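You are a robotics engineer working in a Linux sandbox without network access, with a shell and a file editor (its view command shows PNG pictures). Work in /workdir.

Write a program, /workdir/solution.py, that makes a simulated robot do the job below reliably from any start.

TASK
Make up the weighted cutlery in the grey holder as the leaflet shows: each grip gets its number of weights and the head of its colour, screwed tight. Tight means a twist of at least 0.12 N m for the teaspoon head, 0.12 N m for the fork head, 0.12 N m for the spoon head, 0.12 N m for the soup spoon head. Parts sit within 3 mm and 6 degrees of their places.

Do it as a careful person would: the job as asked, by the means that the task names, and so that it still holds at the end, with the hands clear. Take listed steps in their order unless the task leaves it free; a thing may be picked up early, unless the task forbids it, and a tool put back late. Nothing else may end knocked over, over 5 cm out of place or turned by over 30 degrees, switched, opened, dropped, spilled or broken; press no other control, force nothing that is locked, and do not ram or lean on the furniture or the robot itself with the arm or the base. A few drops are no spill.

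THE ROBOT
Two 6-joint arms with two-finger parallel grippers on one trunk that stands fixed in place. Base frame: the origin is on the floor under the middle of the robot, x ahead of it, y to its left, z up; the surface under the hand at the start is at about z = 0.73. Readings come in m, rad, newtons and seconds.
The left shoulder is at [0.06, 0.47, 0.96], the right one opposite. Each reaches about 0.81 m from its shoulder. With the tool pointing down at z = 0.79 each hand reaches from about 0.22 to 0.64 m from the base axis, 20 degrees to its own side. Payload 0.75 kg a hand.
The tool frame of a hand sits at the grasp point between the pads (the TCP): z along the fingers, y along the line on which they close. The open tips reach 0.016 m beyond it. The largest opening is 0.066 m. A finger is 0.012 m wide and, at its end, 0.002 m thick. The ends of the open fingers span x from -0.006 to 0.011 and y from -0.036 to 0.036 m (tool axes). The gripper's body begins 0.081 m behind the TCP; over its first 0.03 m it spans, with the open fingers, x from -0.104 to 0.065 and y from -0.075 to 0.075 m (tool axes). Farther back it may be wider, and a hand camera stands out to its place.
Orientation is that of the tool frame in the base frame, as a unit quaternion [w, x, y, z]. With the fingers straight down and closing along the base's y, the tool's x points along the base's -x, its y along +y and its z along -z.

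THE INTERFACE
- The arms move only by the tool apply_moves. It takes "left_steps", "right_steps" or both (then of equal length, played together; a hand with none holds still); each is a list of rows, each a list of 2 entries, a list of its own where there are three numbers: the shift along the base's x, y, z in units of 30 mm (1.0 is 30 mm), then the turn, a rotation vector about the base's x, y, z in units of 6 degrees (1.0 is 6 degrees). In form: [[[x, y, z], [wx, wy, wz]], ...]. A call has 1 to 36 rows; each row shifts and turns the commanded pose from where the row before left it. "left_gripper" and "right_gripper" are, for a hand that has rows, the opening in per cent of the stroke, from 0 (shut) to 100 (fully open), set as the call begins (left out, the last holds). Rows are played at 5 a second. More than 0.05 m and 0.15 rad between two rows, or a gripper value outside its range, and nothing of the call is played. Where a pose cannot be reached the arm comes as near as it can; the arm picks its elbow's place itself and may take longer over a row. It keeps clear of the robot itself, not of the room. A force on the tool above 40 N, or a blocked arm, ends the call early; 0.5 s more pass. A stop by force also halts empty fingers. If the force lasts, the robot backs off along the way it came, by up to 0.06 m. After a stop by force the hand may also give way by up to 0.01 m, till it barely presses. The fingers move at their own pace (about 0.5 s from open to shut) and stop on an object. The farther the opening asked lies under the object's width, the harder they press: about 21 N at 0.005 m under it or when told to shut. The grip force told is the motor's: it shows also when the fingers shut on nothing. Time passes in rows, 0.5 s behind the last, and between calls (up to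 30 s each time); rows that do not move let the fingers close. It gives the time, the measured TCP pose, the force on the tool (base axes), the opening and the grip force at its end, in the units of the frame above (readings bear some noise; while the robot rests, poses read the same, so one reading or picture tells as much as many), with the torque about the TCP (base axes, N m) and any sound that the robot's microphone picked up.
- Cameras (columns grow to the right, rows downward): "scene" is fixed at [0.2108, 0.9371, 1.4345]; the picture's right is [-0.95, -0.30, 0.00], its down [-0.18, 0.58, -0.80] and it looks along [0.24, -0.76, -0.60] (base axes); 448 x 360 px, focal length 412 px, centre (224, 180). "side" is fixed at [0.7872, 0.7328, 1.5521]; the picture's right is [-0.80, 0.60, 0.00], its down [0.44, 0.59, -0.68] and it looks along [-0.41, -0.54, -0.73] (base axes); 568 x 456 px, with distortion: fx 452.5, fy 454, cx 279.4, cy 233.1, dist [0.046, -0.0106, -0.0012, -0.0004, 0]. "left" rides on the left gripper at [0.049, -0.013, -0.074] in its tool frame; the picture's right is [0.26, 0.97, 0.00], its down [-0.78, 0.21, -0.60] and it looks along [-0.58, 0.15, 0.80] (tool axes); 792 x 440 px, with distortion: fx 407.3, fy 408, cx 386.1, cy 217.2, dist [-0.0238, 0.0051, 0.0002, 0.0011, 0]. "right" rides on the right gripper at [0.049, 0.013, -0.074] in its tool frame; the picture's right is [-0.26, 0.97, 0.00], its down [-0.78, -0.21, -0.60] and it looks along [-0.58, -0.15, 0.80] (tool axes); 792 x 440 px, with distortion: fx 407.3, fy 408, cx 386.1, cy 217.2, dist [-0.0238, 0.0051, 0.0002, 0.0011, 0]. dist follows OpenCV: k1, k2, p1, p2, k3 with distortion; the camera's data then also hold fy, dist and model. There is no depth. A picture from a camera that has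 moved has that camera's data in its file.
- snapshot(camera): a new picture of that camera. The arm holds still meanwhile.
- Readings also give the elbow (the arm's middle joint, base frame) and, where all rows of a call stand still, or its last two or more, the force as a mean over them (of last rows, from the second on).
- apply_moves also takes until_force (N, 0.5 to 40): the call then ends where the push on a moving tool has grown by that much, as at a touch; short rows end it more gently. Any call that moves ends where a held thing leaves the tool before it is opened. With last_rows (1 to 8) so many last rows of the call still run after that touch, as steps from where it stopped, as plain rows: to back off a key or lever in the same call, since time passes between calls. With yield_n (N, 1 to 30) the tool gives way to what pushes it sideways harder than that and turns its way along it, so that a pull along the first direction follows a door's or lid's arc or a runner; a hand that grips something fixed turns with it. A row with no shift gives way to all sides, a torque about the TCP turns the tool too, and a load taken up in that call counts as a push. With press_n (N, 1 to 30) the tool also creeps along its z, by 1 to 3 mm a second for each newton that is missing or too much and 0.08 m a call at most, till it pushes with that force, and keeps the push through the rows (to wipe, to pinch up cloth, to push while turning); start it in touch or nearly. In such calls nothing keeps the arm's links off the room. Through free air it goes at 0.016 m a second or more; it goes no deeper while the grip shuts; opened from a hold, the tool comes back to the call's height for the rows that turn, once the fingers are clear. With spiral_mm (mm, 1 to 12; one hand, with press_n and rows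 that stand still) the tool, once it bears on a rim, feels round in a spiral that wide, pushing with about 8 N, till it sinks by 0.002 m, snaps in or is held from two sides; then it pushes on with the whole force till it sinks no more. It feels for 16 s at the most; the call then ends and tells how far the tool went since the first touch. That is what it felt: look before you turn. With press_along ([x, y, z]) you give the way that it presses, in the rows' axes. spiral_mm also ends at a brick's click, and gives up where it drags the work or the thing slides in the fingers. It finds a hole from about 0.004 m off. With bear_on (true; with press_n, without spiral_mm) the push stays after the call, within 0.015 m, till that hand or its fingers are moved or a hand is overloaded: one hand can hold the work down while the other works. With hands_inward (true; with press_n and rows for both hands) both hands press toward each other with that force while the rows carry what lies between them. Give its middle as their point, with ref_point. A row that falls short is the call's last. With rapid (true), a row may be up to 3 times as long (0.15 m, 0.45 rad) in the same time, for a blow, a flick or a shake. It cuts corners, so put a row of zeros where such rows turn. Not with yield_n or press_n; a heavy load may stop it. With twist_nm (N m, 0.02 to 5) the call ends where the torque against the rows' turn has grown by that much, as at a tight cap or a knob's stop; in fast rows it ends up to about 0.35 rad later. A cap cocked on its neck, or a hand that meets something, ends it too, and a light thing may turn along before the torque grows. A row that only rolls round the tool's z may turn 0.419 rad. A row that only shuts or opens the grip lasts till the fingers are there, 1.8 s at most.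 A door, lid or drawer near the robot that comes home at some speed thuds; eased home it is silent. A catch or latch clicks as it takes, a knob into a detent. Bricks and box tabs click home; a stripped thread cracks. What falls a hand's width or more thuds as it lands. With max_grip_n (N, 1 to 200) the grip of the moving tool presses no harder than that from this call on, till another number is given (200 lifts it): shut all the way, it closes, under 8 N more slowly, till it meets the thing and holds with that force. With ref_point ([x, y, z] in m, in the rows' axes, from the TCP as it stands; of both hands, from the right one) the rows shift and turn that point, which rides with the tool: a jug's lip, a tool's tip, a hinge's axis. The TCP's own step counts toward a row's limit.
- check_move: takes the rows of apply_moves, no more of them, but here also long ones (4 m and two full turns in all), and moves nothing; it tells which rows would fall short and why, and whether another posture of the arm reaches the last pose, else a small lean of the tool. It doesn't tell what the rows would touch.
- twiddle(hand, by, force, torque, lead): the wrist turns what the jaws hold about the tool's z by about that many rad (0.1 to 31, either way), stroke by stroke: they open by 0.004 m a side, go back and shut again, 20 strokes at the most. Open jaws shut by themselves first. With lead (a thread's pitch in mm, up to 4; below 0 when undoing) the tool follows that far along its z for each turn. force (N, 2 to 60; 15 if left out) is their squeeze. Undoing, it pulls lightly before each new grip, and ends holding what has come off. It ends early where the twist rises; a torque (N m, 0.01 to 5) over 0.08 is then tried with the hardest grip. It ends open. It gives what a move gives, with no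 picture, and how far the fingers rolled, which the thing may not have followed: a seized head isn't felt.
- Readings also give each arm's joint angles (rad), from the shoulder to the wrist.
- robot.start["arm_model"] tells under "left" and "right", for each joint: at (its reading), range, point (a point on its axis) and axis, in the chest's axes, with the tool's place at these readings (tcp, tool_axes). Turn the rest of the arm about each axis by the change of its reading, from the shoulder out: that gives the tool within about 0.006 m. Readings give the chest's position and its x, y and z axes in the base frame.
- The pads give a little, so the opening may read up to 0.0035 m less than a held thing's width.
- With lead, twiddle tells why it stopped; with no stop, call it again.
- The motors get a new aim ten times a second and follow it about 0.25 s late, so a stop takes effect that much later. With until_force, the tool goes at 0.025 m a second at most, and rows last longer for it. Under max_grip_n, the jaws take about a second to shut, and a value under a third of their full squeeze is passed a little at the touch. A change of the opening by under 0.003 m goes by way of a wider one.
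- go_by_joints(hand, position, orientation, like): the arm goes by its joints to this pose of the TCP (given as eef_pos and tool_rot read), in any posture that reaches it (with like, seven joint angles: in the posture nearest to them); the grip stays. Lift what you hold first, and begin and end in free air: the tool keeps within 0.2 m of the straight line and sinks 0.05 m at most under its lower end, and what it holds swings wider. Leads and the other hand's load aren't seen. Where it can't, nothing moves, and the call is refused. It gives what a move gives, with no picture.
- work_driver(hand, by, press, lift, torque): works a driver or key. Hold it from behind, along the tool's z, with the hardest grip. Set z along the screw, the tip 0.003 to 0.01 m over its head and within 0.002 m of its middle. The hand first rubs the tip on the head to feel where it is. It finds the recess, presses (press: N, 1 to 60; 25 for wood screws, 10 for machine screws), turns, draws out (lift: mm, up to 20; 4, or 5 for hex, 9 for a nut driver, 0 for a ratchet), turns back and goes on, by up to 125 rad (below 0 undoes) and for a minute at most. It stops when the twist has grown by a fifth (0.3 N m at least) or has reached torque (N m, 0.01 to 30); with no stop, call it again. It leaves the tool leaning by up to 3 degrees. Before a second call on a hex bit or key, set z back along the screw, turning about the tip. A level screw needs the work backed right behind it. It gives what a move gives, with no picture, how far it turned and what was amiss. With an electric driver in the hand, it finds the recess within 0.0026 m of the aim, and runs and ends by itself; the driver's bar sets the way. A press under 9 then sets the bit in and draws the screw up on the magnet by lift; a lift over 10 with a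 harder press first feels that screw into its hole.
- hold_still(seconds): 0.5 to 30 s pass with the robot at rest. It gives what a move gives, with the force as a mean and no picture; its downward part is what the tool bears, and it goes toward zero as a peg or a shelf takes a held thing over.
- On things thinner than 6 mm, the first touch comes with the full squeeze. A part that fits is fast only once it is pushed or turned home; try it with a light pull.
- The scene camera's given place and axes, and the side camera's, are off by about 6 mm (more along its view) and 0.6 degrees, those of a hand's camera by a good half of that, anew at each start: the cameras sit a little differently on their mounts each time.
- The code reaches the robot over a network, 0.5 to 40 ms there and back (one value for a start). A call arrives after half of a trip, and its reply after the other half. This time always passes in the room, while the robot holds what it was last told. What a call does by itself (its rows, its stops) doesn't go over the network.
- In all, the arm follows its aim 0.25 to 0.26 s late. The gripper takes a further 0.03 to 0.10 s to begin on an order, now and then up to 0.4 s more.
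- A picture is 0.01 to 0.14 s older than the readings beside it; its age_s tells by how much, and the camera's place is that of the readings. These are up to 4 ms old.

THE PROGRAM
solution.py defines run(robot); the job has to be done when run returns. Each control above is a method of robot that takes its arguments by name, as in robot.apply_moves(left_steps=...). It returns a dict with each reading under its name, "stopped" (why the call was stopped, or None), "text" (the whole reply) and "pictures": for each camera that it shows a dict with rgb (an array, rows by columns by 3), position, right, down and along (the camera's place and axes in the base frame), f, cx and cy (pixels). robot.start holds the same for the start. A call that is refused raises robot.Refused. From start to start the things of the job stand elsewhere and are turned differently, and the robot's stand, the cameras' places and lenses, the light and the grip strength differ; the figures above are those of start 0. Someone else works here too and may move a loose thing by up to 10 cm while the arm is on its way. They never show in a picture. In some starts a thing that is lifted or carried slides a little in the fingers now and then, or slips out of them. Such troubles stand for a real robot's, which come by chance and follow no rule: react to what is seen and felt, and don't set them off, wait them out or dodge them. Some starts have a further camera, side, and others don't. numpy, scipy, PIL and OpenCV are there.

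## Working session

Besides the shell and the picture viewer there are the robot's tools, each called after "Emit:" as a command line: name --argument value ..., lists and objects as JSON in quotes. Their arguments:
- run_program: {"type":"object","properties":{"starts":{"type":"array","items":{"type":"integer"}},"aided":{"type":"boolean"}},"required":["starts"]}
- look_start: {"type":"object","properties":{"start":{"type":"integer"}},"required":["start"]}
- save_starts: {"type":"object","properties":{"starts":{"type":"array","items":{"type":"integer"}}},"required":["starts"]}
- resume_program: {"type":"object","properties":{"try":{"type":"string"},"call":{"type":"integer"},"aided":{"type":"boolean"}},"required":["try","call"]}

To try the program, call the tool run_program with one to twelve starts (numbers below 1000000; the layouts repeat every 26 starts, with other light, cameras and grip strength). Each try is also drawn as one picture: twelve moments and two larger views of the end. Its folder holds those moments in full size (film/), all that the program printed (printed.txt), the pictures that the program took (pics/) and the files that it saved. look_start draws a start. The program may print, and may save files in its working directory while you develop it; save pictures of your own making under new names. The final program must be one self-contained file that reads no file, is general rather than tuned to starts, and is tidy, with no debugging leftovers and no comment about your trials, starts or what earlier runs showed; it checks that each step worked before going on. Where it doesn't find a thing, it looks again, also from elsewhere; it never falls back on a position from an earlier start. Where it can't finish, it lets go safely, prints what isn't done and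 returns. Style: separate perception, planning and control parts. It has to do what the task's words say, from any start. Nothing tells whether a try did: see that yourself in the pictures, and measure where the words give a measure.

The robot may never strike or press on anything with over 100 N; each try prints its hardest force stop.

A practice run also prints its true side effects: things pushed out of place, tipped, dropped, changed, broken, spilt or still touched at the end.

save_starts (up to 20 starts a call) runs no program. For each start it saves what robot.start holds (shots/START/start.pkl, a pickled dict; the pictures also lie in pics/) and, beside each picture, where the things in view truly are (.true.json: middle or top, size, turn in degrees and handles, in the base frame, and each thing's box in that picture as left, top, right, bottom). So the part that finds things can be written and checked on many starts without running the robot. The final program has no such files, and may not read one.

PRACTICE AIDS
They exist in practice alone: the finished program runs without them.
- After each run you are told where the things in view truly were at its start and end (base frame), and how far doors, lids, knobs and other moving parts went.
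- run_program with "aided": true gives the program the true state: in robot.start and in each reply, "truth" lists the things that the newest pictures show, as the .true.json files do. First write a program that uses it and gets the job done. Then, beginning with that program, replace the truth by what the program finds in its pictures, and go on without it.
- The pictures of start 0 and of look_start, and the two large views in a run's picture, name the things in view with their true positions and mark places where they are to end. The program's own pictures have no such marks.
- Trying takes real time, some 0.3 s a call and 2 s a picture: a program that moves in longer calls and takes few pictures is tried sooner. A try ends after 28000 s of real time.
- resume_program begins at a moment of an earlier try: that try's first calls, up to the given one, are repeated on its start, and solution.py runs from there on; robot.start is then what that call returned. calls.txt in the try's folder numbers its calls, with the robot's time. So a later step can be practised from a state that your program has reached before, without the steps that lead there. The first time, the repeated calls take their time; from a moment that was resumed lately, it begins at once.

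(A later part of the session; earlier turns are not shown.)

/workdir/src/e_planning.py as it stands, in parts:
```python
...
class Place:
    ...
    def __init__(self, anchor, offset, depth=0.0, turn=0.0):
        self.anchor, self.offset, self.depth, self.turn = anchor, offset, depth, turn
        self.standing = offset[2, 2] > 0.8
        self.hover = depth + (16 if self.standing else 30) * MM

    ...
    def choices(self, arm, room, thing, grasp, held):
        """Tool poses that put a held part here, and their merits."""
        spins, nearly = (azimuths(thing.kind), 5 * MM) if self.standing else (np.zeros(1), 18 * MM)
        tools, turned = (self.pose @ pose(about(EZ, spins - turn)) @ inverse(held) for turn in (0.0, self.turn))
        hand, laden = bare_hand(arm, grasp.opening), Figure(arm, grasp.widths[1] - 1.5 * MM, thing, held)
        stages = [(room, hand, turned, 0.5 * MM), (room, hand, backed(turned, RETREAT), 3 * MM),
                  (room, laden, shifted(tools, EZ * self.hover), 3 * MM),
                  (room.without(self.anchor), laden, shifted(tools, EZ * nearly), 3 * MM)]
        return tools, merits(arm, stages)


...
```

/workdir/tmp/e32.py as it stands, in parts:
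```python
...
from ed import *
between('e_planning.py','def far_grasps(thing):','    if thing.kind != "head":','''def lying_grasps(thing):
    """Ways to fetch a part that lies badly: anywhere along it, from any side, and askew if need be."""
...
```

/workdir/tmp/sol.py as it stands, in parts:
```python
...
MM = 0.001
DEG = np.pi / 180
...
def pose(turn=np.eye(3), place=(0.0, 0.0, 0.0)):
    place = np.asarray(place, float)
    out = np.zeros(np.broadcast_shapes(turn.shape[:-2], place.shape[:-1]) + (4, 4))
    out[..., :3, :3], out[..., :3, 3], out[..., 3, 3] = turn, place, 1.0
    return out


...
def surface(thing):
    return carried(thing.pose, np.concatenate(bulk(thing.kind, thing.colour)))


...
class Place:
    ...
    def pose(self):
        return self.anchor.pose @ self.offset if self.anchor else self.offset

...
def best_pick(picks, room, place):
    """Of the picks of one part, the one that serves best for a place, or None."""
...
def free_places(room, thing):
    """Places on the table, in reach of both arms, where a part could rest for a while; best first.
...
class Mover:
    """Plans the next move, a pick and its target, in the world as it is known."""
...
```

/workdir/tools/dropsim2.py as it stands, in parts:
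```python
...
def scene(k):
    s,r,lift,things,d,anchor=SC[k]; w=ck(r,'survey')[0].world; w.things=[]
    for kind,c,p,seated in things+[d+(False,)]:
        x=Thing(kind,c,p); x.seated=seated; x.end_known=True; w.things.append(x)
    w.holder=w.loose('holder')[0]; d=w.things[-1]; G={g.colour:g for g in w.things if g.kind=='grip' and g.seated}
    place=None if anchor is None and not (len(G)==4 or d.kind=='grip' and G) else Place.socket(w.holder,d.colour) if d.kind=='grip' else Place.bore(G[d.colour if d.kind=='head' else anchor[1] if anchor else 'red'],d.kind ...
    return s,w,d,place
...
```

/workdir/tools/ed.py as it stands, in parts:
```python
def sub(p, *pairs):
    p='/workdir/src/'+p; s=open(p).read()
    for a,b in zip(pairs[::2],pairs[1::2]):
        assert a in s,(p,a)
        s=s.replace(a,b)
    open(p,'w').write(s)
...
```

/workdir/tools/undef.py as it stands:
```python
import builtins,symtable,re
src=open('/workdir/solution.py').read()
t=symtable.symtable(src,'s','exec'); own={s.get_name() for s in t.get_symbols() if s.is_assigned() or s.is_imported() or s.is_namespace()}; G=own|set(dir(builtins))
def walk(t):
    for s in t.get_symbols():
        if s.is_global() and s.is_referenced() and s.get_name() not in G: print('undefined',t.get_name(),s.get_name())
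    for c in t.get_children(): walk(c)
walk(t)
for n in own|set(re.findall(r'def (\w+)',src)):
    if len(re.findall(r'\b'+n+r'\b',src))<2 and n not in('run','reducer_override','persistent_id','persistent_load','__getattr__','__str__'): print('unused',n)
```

```bash
cd /workdir && cat src/f_control.py src/h_run.py; cat tools/dev.py; cat tmp/full.py
```

```text
# ======================================================================================
# Control
# ======================================================================================

class Setback(Exception):
    """A step did not go as planned; near tells where things may have changed."""

    def __init__(self, reason, near=None):
        super().__init__(reason)
        self.near = near


class Hand:
    """Moves one arm along paths of joint readings, and keeps track of what it holds.

    Each joint sags under its load and trails its command by a band of friction, so the command leads
    by both. The elbow sticks and jumps, so the last millimetres are left to the wrist and shoulder.
    """

    ROW_SHIFT, ROW_TURN, ROW_LIMITS = 0.03, 6 * DEG, (0.145, 0.048)
    BAND = np.array([3.0, 2.1, 3.1, 3.0, 2.5, 3.0]) * 1e-3
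    BAND_PER_LOAD = np.array([0, 1.8, 1.3, 0, 0, 0]) * 1e-3
    SAG_PER_LOAD = np.array([0, 2.9, 2.7, 0, 0, 0]) * 1e-3

    def __init__(self, robot, arm):
        self.robot, self.arm, self.name = robot, arm, arm.hand
        self.reading = robot.start
        self.aim, self.way = self.joints, np.zeros(6)
        self.command = self.command_for(self.aim, self.way)
        self.load = self.grasp = self.held = None
        self.views = deque()

    @property
    def joints(self):
        """The joint angles that give the pose as it is read, which is finer than their own reading."""
        fine = self.arm.backward(pose_read(self.reading, self.name))
        coarse = joints_read(self.reading, self.name)
        return fine if np.abs(fine - coarse).max() < 0.05 else coarse

    @property
    def tool(self):
        return self.arm.true_pose(self.joints)

    @property
    def width(self):
        return self.reading[self.name + "_grip_width"]

    @property
    def laden(self):
        """Whether the part that was taken is still between the fingers."""
        return self.load is not None and self.width > self.grasp.widths[0] / 2

    def grips(self, grasp):
        return grasp.widths[0] < self.width < grasp.widths[1]

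    def command_for(self, joints, way):
        """The pose to command for a posture that each joint reaches going its way: -1, 0 or 1."""
        loads = np.zeros_like(joints)
        loads[..., [1, 2, 4]] = self.arm.loads(joints)
        return self.arm.forward(joints + way * (self.BAND + self.BAND_PER_LOAD * np.abs(loads))
                                - self.SAG_PER_LOAD * loads)

    def send(self, poses, opening=None, **options):
        """Plays commanded poses as rows; says whether they all ran."""
        if opening is not None:
            options[self.name + "_gripper"] = float(np.clip(100 * opening / OPEN, 0, 100))
        twists = difference(poses, np.r_[self.command[None], poses[:-1]])
        pieces = (np.linalg.norm(twists.reshape(-1, 2, 3), axis=2) // self.ROW_LIMITS).max(1).astype(int) + 1
        rows = [[(twist[3:] / self.ROW_SHIFT).tolist(), (twist[:3] / self.ROW_TURN).tolist()]
                for twist in np.repeat(twists / pieces[:, None], pieces, 0)]
        self.command = poses[-1]
        for first in range(0, len(rows), 36):
            self.reading = self.robot.apply_moves(**{self.name + "_steps": rows[first:first + 36]}, **options)
            if self.reading["stopped"] or "out of reach" in self.reading["text"]:
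                note("STOP", self.reading["stopped"] or "out of reach")
                self.take_over()
                return False
        return True

    def take_over(self):
        """After a stop the robot's commanded pose is unknown: sets it anew, to hold the arm where it is."""
        self.aim, self.way = self.joints, np.zeros(6)
        self.command = self.command_for(self.aim, self.way)
        try:
            self.reading = self.robot.go_by_joints(
                hand=self.name, position=self.command[:3, 3].tolist(), like=self.reading[self.name + "_joint angles"],
                orientation=np.roll(Rotation.from_matrix(self.command[:3, :3]).as_quat(), 1).tolist())
        except self.robot.Refused as e:
            note("REFUSED", e)
            self.command = pose_read(self.reading, self.name)

    def play(self, aims, rest, **options):
        """Aims at postures row by row, then rests for some rows; says whether they all ran."""
        ways = []
        for aim in aims:
            self.way = np.where(np.abs(aim - self.aim) > 0.0005, np.sign(aim - self.aim), self.way)
            self.aim = aim
            ways.append(self.way)
        poses = self.command_for(aims, np.array(ways))
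        return self.send(np.r_[poses, poses[[-1] * rest]], **options)

    def follow(self, path, pace=1.0, rest=0, **options):
        """Goes along a path that begins where the arm is; at pace 1 a row is 40 mm or 7.5 degrees."""
        self.aim = self.joints
        path = np.r_[self.aim[None], path[1:]]
        tools = self.arm.forward(path)
        steps = np.linalg.norm(difference(tools[1:], tools[:-1]).reshape(-1, 2, 3), axis=2)
        run = np.r_[0, np.cumsum((steps / [7.5 * DEG, 0.04]).max(1))] / pace + 1e-9
        count = int(np.ceil(run[-1])) + 2 * (run[-1] > 1.5)
        speeds = np.minimum(np.minimum(np.arange(count), np.arange(count)[::-1]) + 1, 3)
        at = run[-1] * np.cumsum(speeds) / speeds.sum()
        return self.play(np.transpose([np.interp(at, run, angles) for angles in path.T]), rest, **options)

    def trace(self, tools, pace, rest=3, **options):
        """Goes through true poses of the tool; says whether it got to the end."""
        path = self.arm.joints_for(tools)
        if not np.isfinite(path[1:]).all():
            raise Setback("a pose is out of reach")
        return self.follow(path, pace, rest, **options)

    def straight(self, tool, pace=0.5, rest=3):
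        if not self.trace(line(self.tool, tool, 0.005), pace, rest):
            raise Setback("the hand was stopped", self.tool[:3, 3])

    def adjust(self, change, rows=1):
        """Moves some joints on by a little and leaves the others' commands as they are."""
        if not self.play(self.aim + np.outer(np.linspace(0, 1, rows + 1)[1:], change), 3):
            raise Setback("the hand was stopped", self.tool[:3, 3])

    def levers(self, tip):
        """Where a point of the tool is, and how it moves with each joint."""
        points, axes, _ = self.arm.chain(self.joints)
        place = carried(self.tool, tip)
        return place, np.cross(axes, place - points).T

    def line_up(self, tip, target, tolerance, tries=5):
        """Bends the wrist until the shoulder alone would lower a point of the tool onto a target.

        Gives by how much it would still miss.
        """
        for attempt in range(tries + 1):
            place, levers = self.levers(tip)
            error = target - place
            miss = np.linalg.norm(error - levers[:, 1] * error[2] / levers[2, 1])
            used = [1, 3 if np.sin(self.joints[4]) > 0.4 else 0, 4]
            change = np.zeros(6)
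            change[used] = np.linalg.lstsq(levers[:, used], error, rcond=0.03)[0]
            change[1] = 0.0
            change = np.where(np.abs(change) < 0.0015, 0.0, np.clip(0.85 * change, -0.04, 0.04))
            if miss < tolerance or attempt == tries or not change.any():
                return miss
            self.adjust(change)

    def dip(self, tip, level, press=0.0, overshoot=np.inf, tries=3):
        """Lowers a point of the tool to a level by the shoulder alone; gives by how much it stays above."""
        for attempt in range(tries + 1):
            place, levers = self.levers(tip)
            short = place[2] - level
            if -overshoot < short < 1.2 * MM or attempt == tries:
                return short
            self.adjust(np.eye(6)[1] * (short + press) / -levers[2, 1], 2)

    def home_in(self, tool, tolerance):
        """Brings the pads from nearby onto a pose."""
        pads = np.array([PAD_X, 0, 8 * MM])
        target = carried(tool, pads)
        for allowed in (tolerance, 2 * tolerance):
            self.line_up(pads, target, allowed, 2)
            self.dip(pads, target[2], overshoot=2 * MM, tries=2)

    def shut(self):
        self.send(np.array([self.command] * 4), 0.0)

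    def open(self, opening):
        self.send(np.array([self.command] * 3), opening)

    def look(self):
        picture = self.robot.snapshot(camera=self.name)
        self.reading = {**self.reading, **picture}
        self.views.append(View(self.arm, self.reading, picture["pictures"][self.name]))
        if len(self.views) > 10:
            self.views.popleft().drop_picture()
        return self.views[-1]
# ======================================================================================
# The job: its steps in the leaflet's order
# ======================================================================================

class Job(Handler):
    """Grips, then weights, then heads; each step is tried again after a setback."""

    def __init__(self, robot):
        super().__init__(robot)
        self.grips = {}
        self.weights = dict.fromkeys(RECIPE, 0)
        self.heads = {}
        self.tight = set()
        self.given_up = 0
        self.first_colours = []

    def missing(self):
        """How many of the parts that are still needed are not known, or not well enough."""
        known = [t for t in self.world.things if t.kind in ("grip", "head") and t.end_known]
        needed = sum(RECIPE.values()) - sum(self.weights.values())
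        return 2 * len(RECIPE) - len(known) + max(needed - len(self.world.loose("weight")), 0)

    def complete_stock(self):
        """Looks for parts that have gone out of sight, before the hands work among them.

        A weight that was lost over a grip and is nowhere to be seen has gone down its bore.
        """
        for _ in range(3):
            if self.missing() <= self.given_up:
                break
            note("MISSING", self.missing(), [str(t) for t in self.world.things if t.kind != "weight"], len(self.world.loose("weight")))
            unclear = [grip for grip in self.world.loose("grip") if not grip.end_known]
            if unclear:
                self.look_around(unclear[0].middle)
            else:
                self.look_everywhere()
        if self.lost and self.lost.kind == "weight" and self.missing() > self.given_up:
            for colour, grip in self.grips.items():
                self.weights[colour] += int(np.linalg.norm((grip.middle - self.lost.middle)[:2]) < 25 * MM)
        self.given_up, self.lost = self.missing(), None

    def persist(self, step, *arguments):
        """Repeats a step until it says that it is done."""
        failures = 0
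        for _ in range(16):
            try:
                self.complete_stock()
                if step(*arguments):
                    return
            except Setback as setback:
                failures += 1
                if failures > 8:
                    raise
                self.recover(setback)
        raise Setback("a step does not come to an end")

    def carry_out(self, pick, place):
        """Makes a planned move; gives the hand if the part has not merely been set aside."""
        note("PLAN", pick.thing, pick.thing.pose[:2, 3], pick.arm.hand, "lean", round(np.arccos(np.clip(-pick.tool[2, 2], -1, 1)) / DEG), "direct" if place.anchor else place.pose[:2, 3])
        hand = self.pick_up(pick)
        if place.anchor is None:
            self.set_aside(hand, place)
            return None
        self.put_down(hand, place)
        return hand

    def plan(self, errands, name):
        """The next move for one of some (part, place) pairs."""
        errands = [(thing, place) for thing, place in errands if thing.end_known]
        if not errands:
            self.given_up = 0
            raise Setback(f"{name} is not to be found")
        move = Mover(self.world).towards(errands)
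        if move is None:
            raise Setback(f"there is no way to bring {name}", errands[0][0].middle)
        return move

    def clear_the_way(self):
        """Moves one part that would be walled in later, but for one grip, which is to go in first."""
        mover = Mover(self.world)
        parts = mover.walled_in()
        self.first_colours = [part.colour for part in parts if part.kind == "grip"][:1]
        move = mover.clearing([part for part in parts if part.kind != "grip" or part.colour not in self.first_colours])
        if move:
            self.carry_out(*move)
        return move is None

    def seat_grip(self):
        waiting = [colour for colour in RECIPE if colour not in self.grips]
        due = [colour for colour in self.first_colours if colour in waiting] or waiting
        pick, place = self.plan([(grip, Place.socket(self.world.holder, colour))
                                 for colour in due for grip in self.world.loose("grip", colour)], "a grip")
        hand = self.carry_out(pick, place)
        if hand:
            grip = Thing("grip", pick.thing.colour, place.pose, freedom(1.5, 3, 1, 0.5))
            grip.seated = True
            self.confirm(hand, grip)
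            self.grips[grip.colour] = grip
        return hand is not None

    def add_weight(self, colour):
        if self.weights[colour] >= RECIPE[colour]:
            return True
        weights = sorted(self.world.loose("weight"), key=lambda weight: -weight.pose[1, 3])
        place = Place.bore(self.grips[colour], "weight")
        hand = self.carry_out(*self.plan([(weight, place) for weight in weights], "a weight"))
        if hand:
            view, stuck = hand.look(), Thing("weight", "brass", place.pose, freedom(15, 0.1, 3, 5))
            self.world.update([view], [stuck])
            if self.world.shows(view, stuck):
                self.world.things.append(stuck)
                raise Setback("the weight has not dropped down the bore")
            self.weights[colour] += 1
        return hand is not None

    def fit_head(self, grip):
        colour = grip.colour
        if colour not in self.heads:
            errands = [(head, Place.bore(grip, "head")) for head in self.world.loose("head", colour)]
            hand = self.carry_out(*self.plan(errands, f"the {colour} head"))
            if hand is None:
                return False
            head = head_on(grip, THREAD_LENGTH)
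            self.confirm(hand, head)
            self.heads[colour] = head
            checkpoint(self, "on_" + colour)
        if self.screw(grip, next(t for t in self.world.things if t.kind == "head" and t.colour == colour)):
            self.tight.add(colour)
        return True

    def work(self):
        if self.world.holder is None:
            self.survey()
            checkpoint(self, "survey")
        if not self.grips:
            self.persist(self.clear_the_way)
        while len(self.grips) < len(RECIPE):
            self.persist(self.seat_grip)
            checkpoint(self, f"grip{len(self.grips)}")
        for colour, count in RECIPE.items():
            while self.weights[colour] < count:
                self.persist(self.add_weight, colour)
                checkpoint(self, f"weight_{colour}{self.weights[colour]}")
        room = self.room.without(*self.world.loose("head"))
        for grip in head_order(self.arms, room, [grip for grip in self.grips.values() if grip.colour not in self.tight]):
            self.persist(self.fit_head, grip)
            checkpoint(self, "head_" + grip.colour)

    def withdraw(self):
        """Lets go of anything held and takes both hands clear."""
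        self.free_hands()
        for hand in self.hands.values():
            self.park(hand)

    def left_undone(self):
        return ([f"the {colour} grip is not seated" for colour in RECIPE if colour not in self.grips]
                + [f"the {colour} grip has {self.weights[colour]} of {count} weights"
                   for colour, count in RECIPE.items() if self.weights[colour] != count]
                + [f"the {colour} head is not screwed tight" for colour in RECIPE if colour not in self.tight])


def finish(job, robot):
    for stage in (job.work, job.withdraw):
        try:
            stage()
        except (Setback, robot.Refused) as reason:
            print("Stopped:", reason)
    undone = job.left_undone()
    print("Not done: " + "; ".join(undone) if undone else "Done.")
# ---- development only ----
import pickle, time, traceback
np.set_printoptions(precision=2, suppress=True, linewidth=200)
LOG = []; TIME_CAP = 2600
class Rec:
    def __init__(s, robot):
        s._r = robot; s.start = robot.start; s.Refused = robot.Refused; s._log('start', {}, robot.start)
    def _log(s, name, kw, r):
        d = {'time': LOG[-1]['time'] if LOG else 0, **{k: v for k, v in r.items() if k != 'pictures'}}
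        d['pictures'] = {c: {**p, 'rgb': cv2.imencode('.png', p['rgb'])[1] if name == 'start' else None} for c, p in r.get('pictures', {}).items()}
        d['call'] = name; d['kw'] = kw; LOG.append(d)
    def __getattr__(s, name):
        f = getattr(s._r, name)
        def call(**kw):
            if LOG[-1]['time'] - LOG[0]['time'] > TIME_CAP: raise RuntimeError('dev time cap')
            r = f(**kw); s._log(name, kw, r); return r
        return call
def dump(**kw):
    pickle.dump(LOG, open('log.pkl', 'wb')); pickle.dump(kw, open('extra.pkl', 'wb'))
def state(w):
    return dict(things=[(t.kind, t.colour, t.pose, t.seated) for t in w.things], leaflet=w.leaflet, errors={h: a.errors for h, a in w.arms.items()})
U = np.r_[[1 / DEG] * 3, [1000] * 3]
NOTES = []
def note(*a):
    NOTES.append(f'[{len(LOG) - 1}] ' + ' '.join(f'{x:.4g}' if isinstance(x, float) else str(x) for x in a))
    open('notes.txt', 'a').write(NOTES[-1] + '\n')
import copy, os
def save(w, name, **extra):
    """checkpoint for resume_program"""
    robots = {n: h.robot for n, h in w.hands.items()}
    class P(pickle.Pickler):
        def reducer_override(s, o):
            if isinstance(o, View):
                return (_bare, (), {k: v for k, v in o.__dict__.items() if k not in ('rgb', 'tints')})
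            return NotImplemented
        def persistent_id(s, o):
            if isinstance(o, Rec): return 'robot'
            if isinstance(o, Shape): return ('shape',) + next(k for k in _KEYS if make_shape(*k) is o)
            if (isinstance(o, type) or callable(o)) and getattr(o, '__name__', None) in globals() and globals()[o.__name__] is o and getattr(o, '__module__', '') == __name__: return ('g', o.__name__)
            return None
    for h in w.hands.values(): h.reading = {k: v for k, v in h.reading.items() if k != 'pictures'}
    P(open(f'ck_{name}.pkl', 'wb')).dump((w, extra)); note('CHECKPOINT', name)
def _bare(): return View.__new__(View)
_KEYS = [(k, c) for k in ('grip', 'head') for c in RECIPE] + [('weight', 'brass'), ('rack', 'wood'), ('holder', 'grey')]
def restore(path, robot):
    class Q(pickle.Unpickler):
        def persistent_load(s, p): return robot if p == 'robot' else make_shape(*p[1:]) if p[0] == 'shape' else globals()[p[1]]
    return Q(open(path, 'rb')).load()
def checkpoint(job, name):
    save(job, name); dump(**state(job.world))
RESUME = None
def run(robot):
    robot = Rec(robot); t0 = time.time()
    job = restore('/workdir/runs/%s/ck_%s.pkl' % RESUME, robot)[0] if RESUME else Job(robot)
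    try:
        finish(job, robot)
    except Exception as e:
        print(traceback.format_exc(limit=-3) if "time cap" not in str(e) else "CAP")
    import resource
    print('real %.0f cpu %.0f mem %.0f setbacks %d' % (time.time() - t0, time.process_time(), resource.getrusage(0).ru_maxrss / 1000, sum('SETBACK' in n for n in NOTES)))
    dump(**state(job.world))
```

```bash
cd /workdir && cat tools/dropsim2.py; cat tools/plansim.py; cat tools/build.py; cat tools/ed.py
```

```text
"""drops along the nominal plans: gen writes scenes, run tests them"""
from plansim import *
import plansim
from scipy.spatial import cKDTree
def gen(item):
    s,r=item; w=ck(r,'survey')[0].world; rng=np.random.default_rng(s); out=[]
    def hook(move):
        pick,place=move; t=pick.thing; rest=[x for x in w.things if x is not t]
        tree=cKDTree(np.r_[Room.of(w).without(t).points,carried(w.holder.pose,grid(np.arange(-.045,.028,.005),np.arange(-.13,.131,.005),[.005]))])
        for rep in range(2):
            lift=rng.random()<.8
            if lift and rng.random()>{'weight':.4,'head':.95,'grip':.7}[t.kind]: continue
            for _ in range(100):
                turn=about(EZ,rng.random()*6.3)@about(EY,np.pi/2)
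                foot=t.pose[:3,3]+(rng.normal(size=3)*(.02 if t.kind=='weight' else .012) if lift else rng.random()*(place.pose[:3,3]-t.pose[:3,3])+rng.normal(size=3)*.04)
                if lift and not t.upright: turn=about(EZ,rng.normal()*.3)@t.pose[:3,:3]
                foot[2]=TABLE_Z+HALF_WIDTH[t.kind]; d=Thing(t.kind,t.colour,pose(turn,foot))
                if tree.query(surface(d))[0].min()>.004 and d.middle[0]>.21 and abs(d.middle[1])<.6: break
            else: continue
            out.append((s,r,lift,[(x.kind,x.colour,x.pose,x.seated) for x in rest],(d.kind,d.colour,d.pose),(place.anchor.kind,place.anchor.colour) if place.anchor else None))
        out.append(None)
    plansim.HOOK=hook; ok,txt=simulate(w,check_routes=False); print(s,ok,txt,flush=True); return out
def scene(k):
    s,r,lift,things,d,anchor=SC[k]; w=ck(r,'survey')[0].world; w.things=[]
    for kind,c,p,seated in things+[d+(False,)]:
        x=Thing(kind,c,p); x.seated=seated; x.end_known=True; w.things.append(x)
    w.holder=w.loose('holder')[0]; d=w.things[-1]; G={g.colour:g for g in w.things if g.kind=='grip' and g.seated}
    place=None if anchor is None and not (len(G)==4 or d.kind=='grip' and G) else Place.socket(w.holder,d.colour) if d.kind=='grip' else Place.bore(G[d.colour if d.kind=='head' else anchor[1] if anchor else 'red'],d.kind)
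    return s,w,d,place
def one(k):
    s,w,d,place=scene(k); log=[]; t0=time.time(); name=f'{k} L{s} {"lift" if SC[k][2] else "carry"} {d} {d.middle[:2]} az {heading(d.pose[:3,2])/DEG:.0f}'
    for n in range(7):
        M=Mover(w)
        if place is None and d not in M.walled_in(): break
        m=M.towards([(d,place)]) if place else M.clearing([d])
        if not m: log.append('FAIL'); break
        p,pl=m; w.replace(p.thing,None); log.append(f'{p.thing.kind[0]}{p.arm.hand[0]}{p.grasp.lean/DEG:.0f}'+('' if pl.anchor else '>'+'LS'[int(pl.standing)]))
        if pl.anchor: break
        x=Thing(p.thing.kind,p.thing.colour,pl.pose); x.end_known=True; w.things.append(x); d=x if p.thing is d else d
    else: log.append('FAIL loop')
    print(name,' '.join(log),'t=%.0f'%(time.time()-t0),flush=True)
if os.path.exists('/workdir/tmp/scenes.pkl'): ALL=pickle.load(open('/workdir/tmp/scenes.pkl','rb')); SC=[x for x in ALL if x]
if __name__=='__main__':
    import multiprocessing as mp
    with mp.Pool(2) as p:
        if sys.argv[1:]==['gen']: pickle.dump(sum(p.map(gen,list(surveys().items()),1),[]),open('/workdir/tmp/scenes.pkl','wb'))
        else: print('moves',ALL.count(None),'scenes',len(SC),flush=True); p.map(one,[int(a) for a in sys.argv[1:]] or range(len(SC)),1)
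from off import *
devload(); HOOK=lambda m:None
def surveys():
    out={}
    for d in sorted(glob.glob('/workdir/runs/*/ck_survey.pkl')):
        r=d.split('/')[-2]
        if int(r[:3])>=12: out.setdefault(int(r.split('start')[1])%26,r)
    return dict(sorted(out.items()))
def topview(w,size=560,extra=()):
    im=np.full((size,size,3),235,np.uint8); k=size/1.2
    px=lambda p:(np.c_[(0.68-p[:,1])*k,(1.0-p[:,0])*k]).astype(np.int32)
    col={'yellow':(230,200,0),'green':(0,150,0),'blue':(0,0,220),'red':(220,0,0),'brass':(150,100,0),'wood':(200,160,120),'grey':(110,110,110)}
    if w.leaflet is not None: cv2.polylines(im,[px(w.leaflet[[0,1,3,2]])],True,(0,0,0))
    for t in sorted(w.things,key=lambda t:t.kind not in('holder','rack')):
        for c in bulk(t.kind,t.colour): cv2.fillConvexPoly(im,cv2.convexHull(px(carried(t.pose,c))),col[t.colour])
    for a in w.arms.values(): cv2.circle(im,tuple(px(a.shoulder[None])[0].tolist()),4,(0,0,0),-1); cv2.circle(im,tuple(px(a.shoulder[None])[0].tolist()),int(.595*k),(150,150,150))
    return im[int(.12*k):int(.85*k)]
def simulate(w,verbose=True,check_routes=True):
    log=[]; last={}; arms=list(w.arms.values()); at={a:parking(a) for a in arms}; t0=time.time(); worst=[0]
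    def timed(f):
        t=time.time(); r=f(); worst[0]=max(worst[0],time.time()-t); return r
    def go(a,q,fig):
        for b in arms:
            if b is not a and np.abs(at[b]-parking(b)).max()>.2: go(b,parking(b),bare_hand(b,0.04))
        if check_routes and route(a,Room.of(w),(last.get(a,fig) if fig.solids.shape[0]==8 and last.get(a,fig).solids.shape[0]==8 else fig,fig),at[a],q) is None: log.append('NOROUTE')
        at[a]=q; last[a]=fig
    def do(move,final=None):
        HOOK(move); pick,place=move; t=pick.thing; a=pick.arm
        go(a,a.joints_for(vantage(Room.of(w),pick)),bare_hand(a,pick.grasp.opening)); w.replace(t,None)
        at[a]=a.joints_for(shifted(pick.tool,EZ*LIFT))
        tools,sc=place.choices(a,Room.of(w),t,pick.grasp,pick.held); g=tools[sc.argmax()]
        go(a,a.joints_for(shifted(g,EZ*place.hover)),Figure(a,pick.grasp.widths[1]-.0015,t,pick.held))
        at[a]=a.joints_for(backed(g,RETREAT)); last[a]=bare_hand(a,pick.grasp.opening)
        tag=f'{t.colour[0] if t.kind!="weight" else ""}{t.kind[0].upper()}{a.hand[0]}{np.arccos(np.clip(-(pick.held[2,2]),-1,1))/DEG:.0f}'
        if not any(abs(pick.grasp.height-g.height)<1e-6 for g in usual_grasps(t)): tag+='*%.0f'%(pick.grasp.height/MM)
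        if place.anchor is None:
            w.things.append(Thing(t.kind,t.colour,place.pose)); log.append(f'[{tag}>{place.pose[0,3]:.2f},{place.pose[1,3]:.2f}]'); return None
        log.append(tag); return t
    def fail(why): return False,' '.join(log)+' FAIL '+why+' t=%.0f'%(time.time()-t0)
    for n in range(17):
        m=Mover(w); walled=timed(m.walled_in); first=[t for t in walled if t.kind=='grip'][:1]
        rest=[t for t in walled if t not in first]
        move=timed(lambda:m.clearing(rest))
        if not move:
            if rest: log.append('STUCK:'+','.join(f'{t}{t.pose[:2,3]}' for t in rest))
            break
        do(move)
    else: return fail('clear loop')
    grips={}
    for n in range(20):
        if len(grips)==4: break
        due=[t for t in first if t in w.things] or sorted(w.loose('grip'),key=lambda t:list(RECIPE).index(t.colour))
        move=timed(lambda:Mover(w).towards([(t,Place.socket(w.holder,t.colour)) for t in due]))
        if not move: return fail('grips')
        t=do(move)
        if t: g=Thing('grip',t.colour,move[1].pose); g.seated=True; w.things.append(g); grips[t.colour]=g
    else: return fail('grip loop')
    for c,k in RECIPE.items():
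        for n in range(14):
            if k==0: break
            move=timed(lambda:Mover(w).towards([(t,Place.bore(grips[c],'weight')) for t in sorted(w.loose('weight'),key=lambda t:-t.pose[1,3])]))
            if not move: return fail('weights '+c+str([t.pose[:2,3] for t in w.loose('weight')]))
            if do(move): k-=1
        else: return fail('weight loop')
    for g in timed(lambda:head_order(arms,Room.of(w).without(*w.loose('head')),list(grips.values()))):
        for n in range(8):
            move=timed(lambda:Mover(w).towards([(t,Place.bore(g,'head')) for t in w.loose('head',g.colour)]))
            if not move: return fail('head '+g.colour)
            if do(move): break
        else: return fail('head loop')
        s=plan_strokes(arms,Room.of(w),g); w.things.append(head_on(g))
        if not s: return fail('strokes '+g.colour)
        log.append(f'({s.arm.hand[0]}{(s.first-s.last)/DEG:.0f})')
        go(s.arm,s.arm.joints_for(backed(head_on(g,THREAD_LENGTH).pose@tool_on_part(s.grasp,(s.first+s.last)/2))),bare_hand(s.arm,s.grasp.opening))
    return True,' '.join(log)+' t=%.0f/%.0f'%(time.time()-t0,worst[0])
def one(item):
    s,r=item; w=ck(r,'survey')[0].world
    try: ok,txt=simulate(w)
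    except Exception: import traceback; txt=traceback.format_exc()
    print(s,txt,flush=True)
if __name__=='__main__':
    import multiprocessing as mp
    R=surveys(); sel=[int(a) for a in sys.argv[1:]] or list(R)
    with mp.Pool(2) as p: p.map(one,[(s,R[s]) for s in sel],1)
import sys,glob
parts=sorted(glob.glob('/workdir/src/[a-z]_*.py'))
src='\n\n'.join(open(p).read().rstrip('\n')+'\n' for p in parts)
open('/workdir/tmp/sol.py','w').write(src)
if len(sys.argv)>1:
    extra=''.join('\n\n'+open(p).read() for p in sys.argv[1:] if p!='final')
    open('/workdir/solution.py','w').write(src+extra)
print(len(src.splitlines()),'lines')
def sub(p, *pairs):
    p='/workdir/src/'+p; s=open(p).read()
    for a,b in zip(pairs[::2],pairs[1::2]):
        assert a in s,(p,a)
        s=s.replace(a,b)
    open(p,'w').write(s)
def between(p,a,b,new):
    p='/workdir/src/'+p; s=open(p).read(); i=s.index(a); j=s.index(b,i) if b else len(s); open(p,'w').write(s[:i]+new+s[j:])
```

```bash
cd /workdir && python3 tools/build.py >/dev/null && cat > tmp/s314.py <<'E'
from dropsim2 import *
k=int(sys.argv[1])
s,w,d,place=scene(k)
M=Mover(w); print(d,d.pose)
picks=M.picks(M.room,d,far=True)[:10]
print(len(picks),[(p.arm.hand,round(p.grasp.lean/DEG),round(p.grasp.roll/DEG),p.grasp.height) for p in picks])
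print('lowest',surface(d)[:,2].min())
for stop in free_places(M.room,d)[:40]:
    p=best_pick(picks,M.room,stop)
    print(stop.standing,stop.pose[:3,3],p is not None, end=' | ')
E
./py tmp/s314.py 314; ./py tools/dropsim2.py 314
```

```text
red head [[-0.08  0.26  0.96  0.58]
 [ 0.04  0.97 -0.25 -0.24]
 [-1.    0.02 -0.08  0.74]
 [ 0.    0.    0.    1.  ]]
10 [('right', 110, 0, 0.022), ('right', 120, 0, 0.022), ('right', -110, 0, 0.022), ('right', -120, 0, 0.022), ('right', -130, 0, 0.022), ('right', 130, 0, 0.022), ('right', 100, 0, 0.022), ('right', 110, 0, 0.045), ('right', -100, 0, 0.022), ('right', 110, -20, 0.022)]
lowest 0.713514744293981
True [ 0.31 -0.16  0.73] False | True [ 0.35 -0.2   0.73] False | True [0.39 0.2  0.73] False | True [0.35 0.24 0.73] False | True [ 0.31 -0.24  0.73] False | True [0.29 0.04 0.73] False | True [ 0.41 -0.24  0.73] False | True [0.41 0.26 0.73] False | True [ 0.29 -0.02  0.73] False | True [0.31 0.28 0.73] False | True [ 0.29 -0.1   0.73] False | True [0.37 0.3  0.73] False | True [0.45 0.3  0.73] False | True [0.33 0.34 0.73] False | True [0.41 0.34 0.73] False | True [0.29 0.2  0.73] False | True [0.29 0.1  0.73] False | True [0.39 0.14 0.73] False | True [0.37 0.38 0.73] False | True [ 0.31 -0.38  0.73] False | False [ 0.31 -0.18  0.74] False | False [ 0.32 -0.17  0.74] False | False [ 0.33 -0.16  0.74] False | False [ 0.32 -0.15  0.74] False | False [ 0.31 -0.14  0.74] False | False [ 0.3  -0.15  0.74] False | False [ 0.29 -0.16  0.74] False | False [ 0.3  -0.17  0.74] False | False [ 0.35 -0.22  0.74] False | False [ 0.36 -0.21  0.74] False | False [ 0.37 -0.2   0.74] False | False [ 0.36 -0.19  0.74] False | False [ 0.35 -0.18  0.74] False | False [ 0.34 -0.19  0.74] False | False [ 0.33 -0.2   0.74] False | False [ 0.34 -0.21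  0.74] False | False [0.39 0.18 0.74] False | False [0.4  0.19 0.74] False | False [0.41 0.2  0.74] False | False [0.4  0.21 0.74] False | moves 551 scenes 757
314 L11 lift red head [ 0.6  -0.25] az -15 FAIL t=26
```

```bash
cd /workdir && cat > tmp/e33.py <<'E'
from ed import *
sub('e_planning.py','(16 if self.standing else 30) * MM','(16 if self.standing else 34) * MM','else (np.zeros(1), 18 * MM)','else (np.zeros(1), 25 * MM)')
E
./py tmp/e33.py && python3 tools/build.py && ./py tools/dropsim2.py 314 && (./py tools/plansim.py > tmp/plansim_out.txt 2>&1; grep -c . tmp/plansim_out.txt; grep "FAIL\|NOROUTE\|STUCK\|Trace" tmp/plansim_out.txt)
```

```text
2336 lines
moves 551 scenes 757
314 L11 lift red head [ 0.6  -0.25] az -15 hr110>L t=6
26
```

```bash
cd /workdir && python3 tools/build.py tools/dev.py tmp/full.py && python3 tools/undef.py; df -h /workdir | tail -1; du -sh runs
```

```text
2336 lines
unused aligning
unused copy
unused os
/dev/vda        252G  4.0G   78G   5% /
2.4G	runs
```

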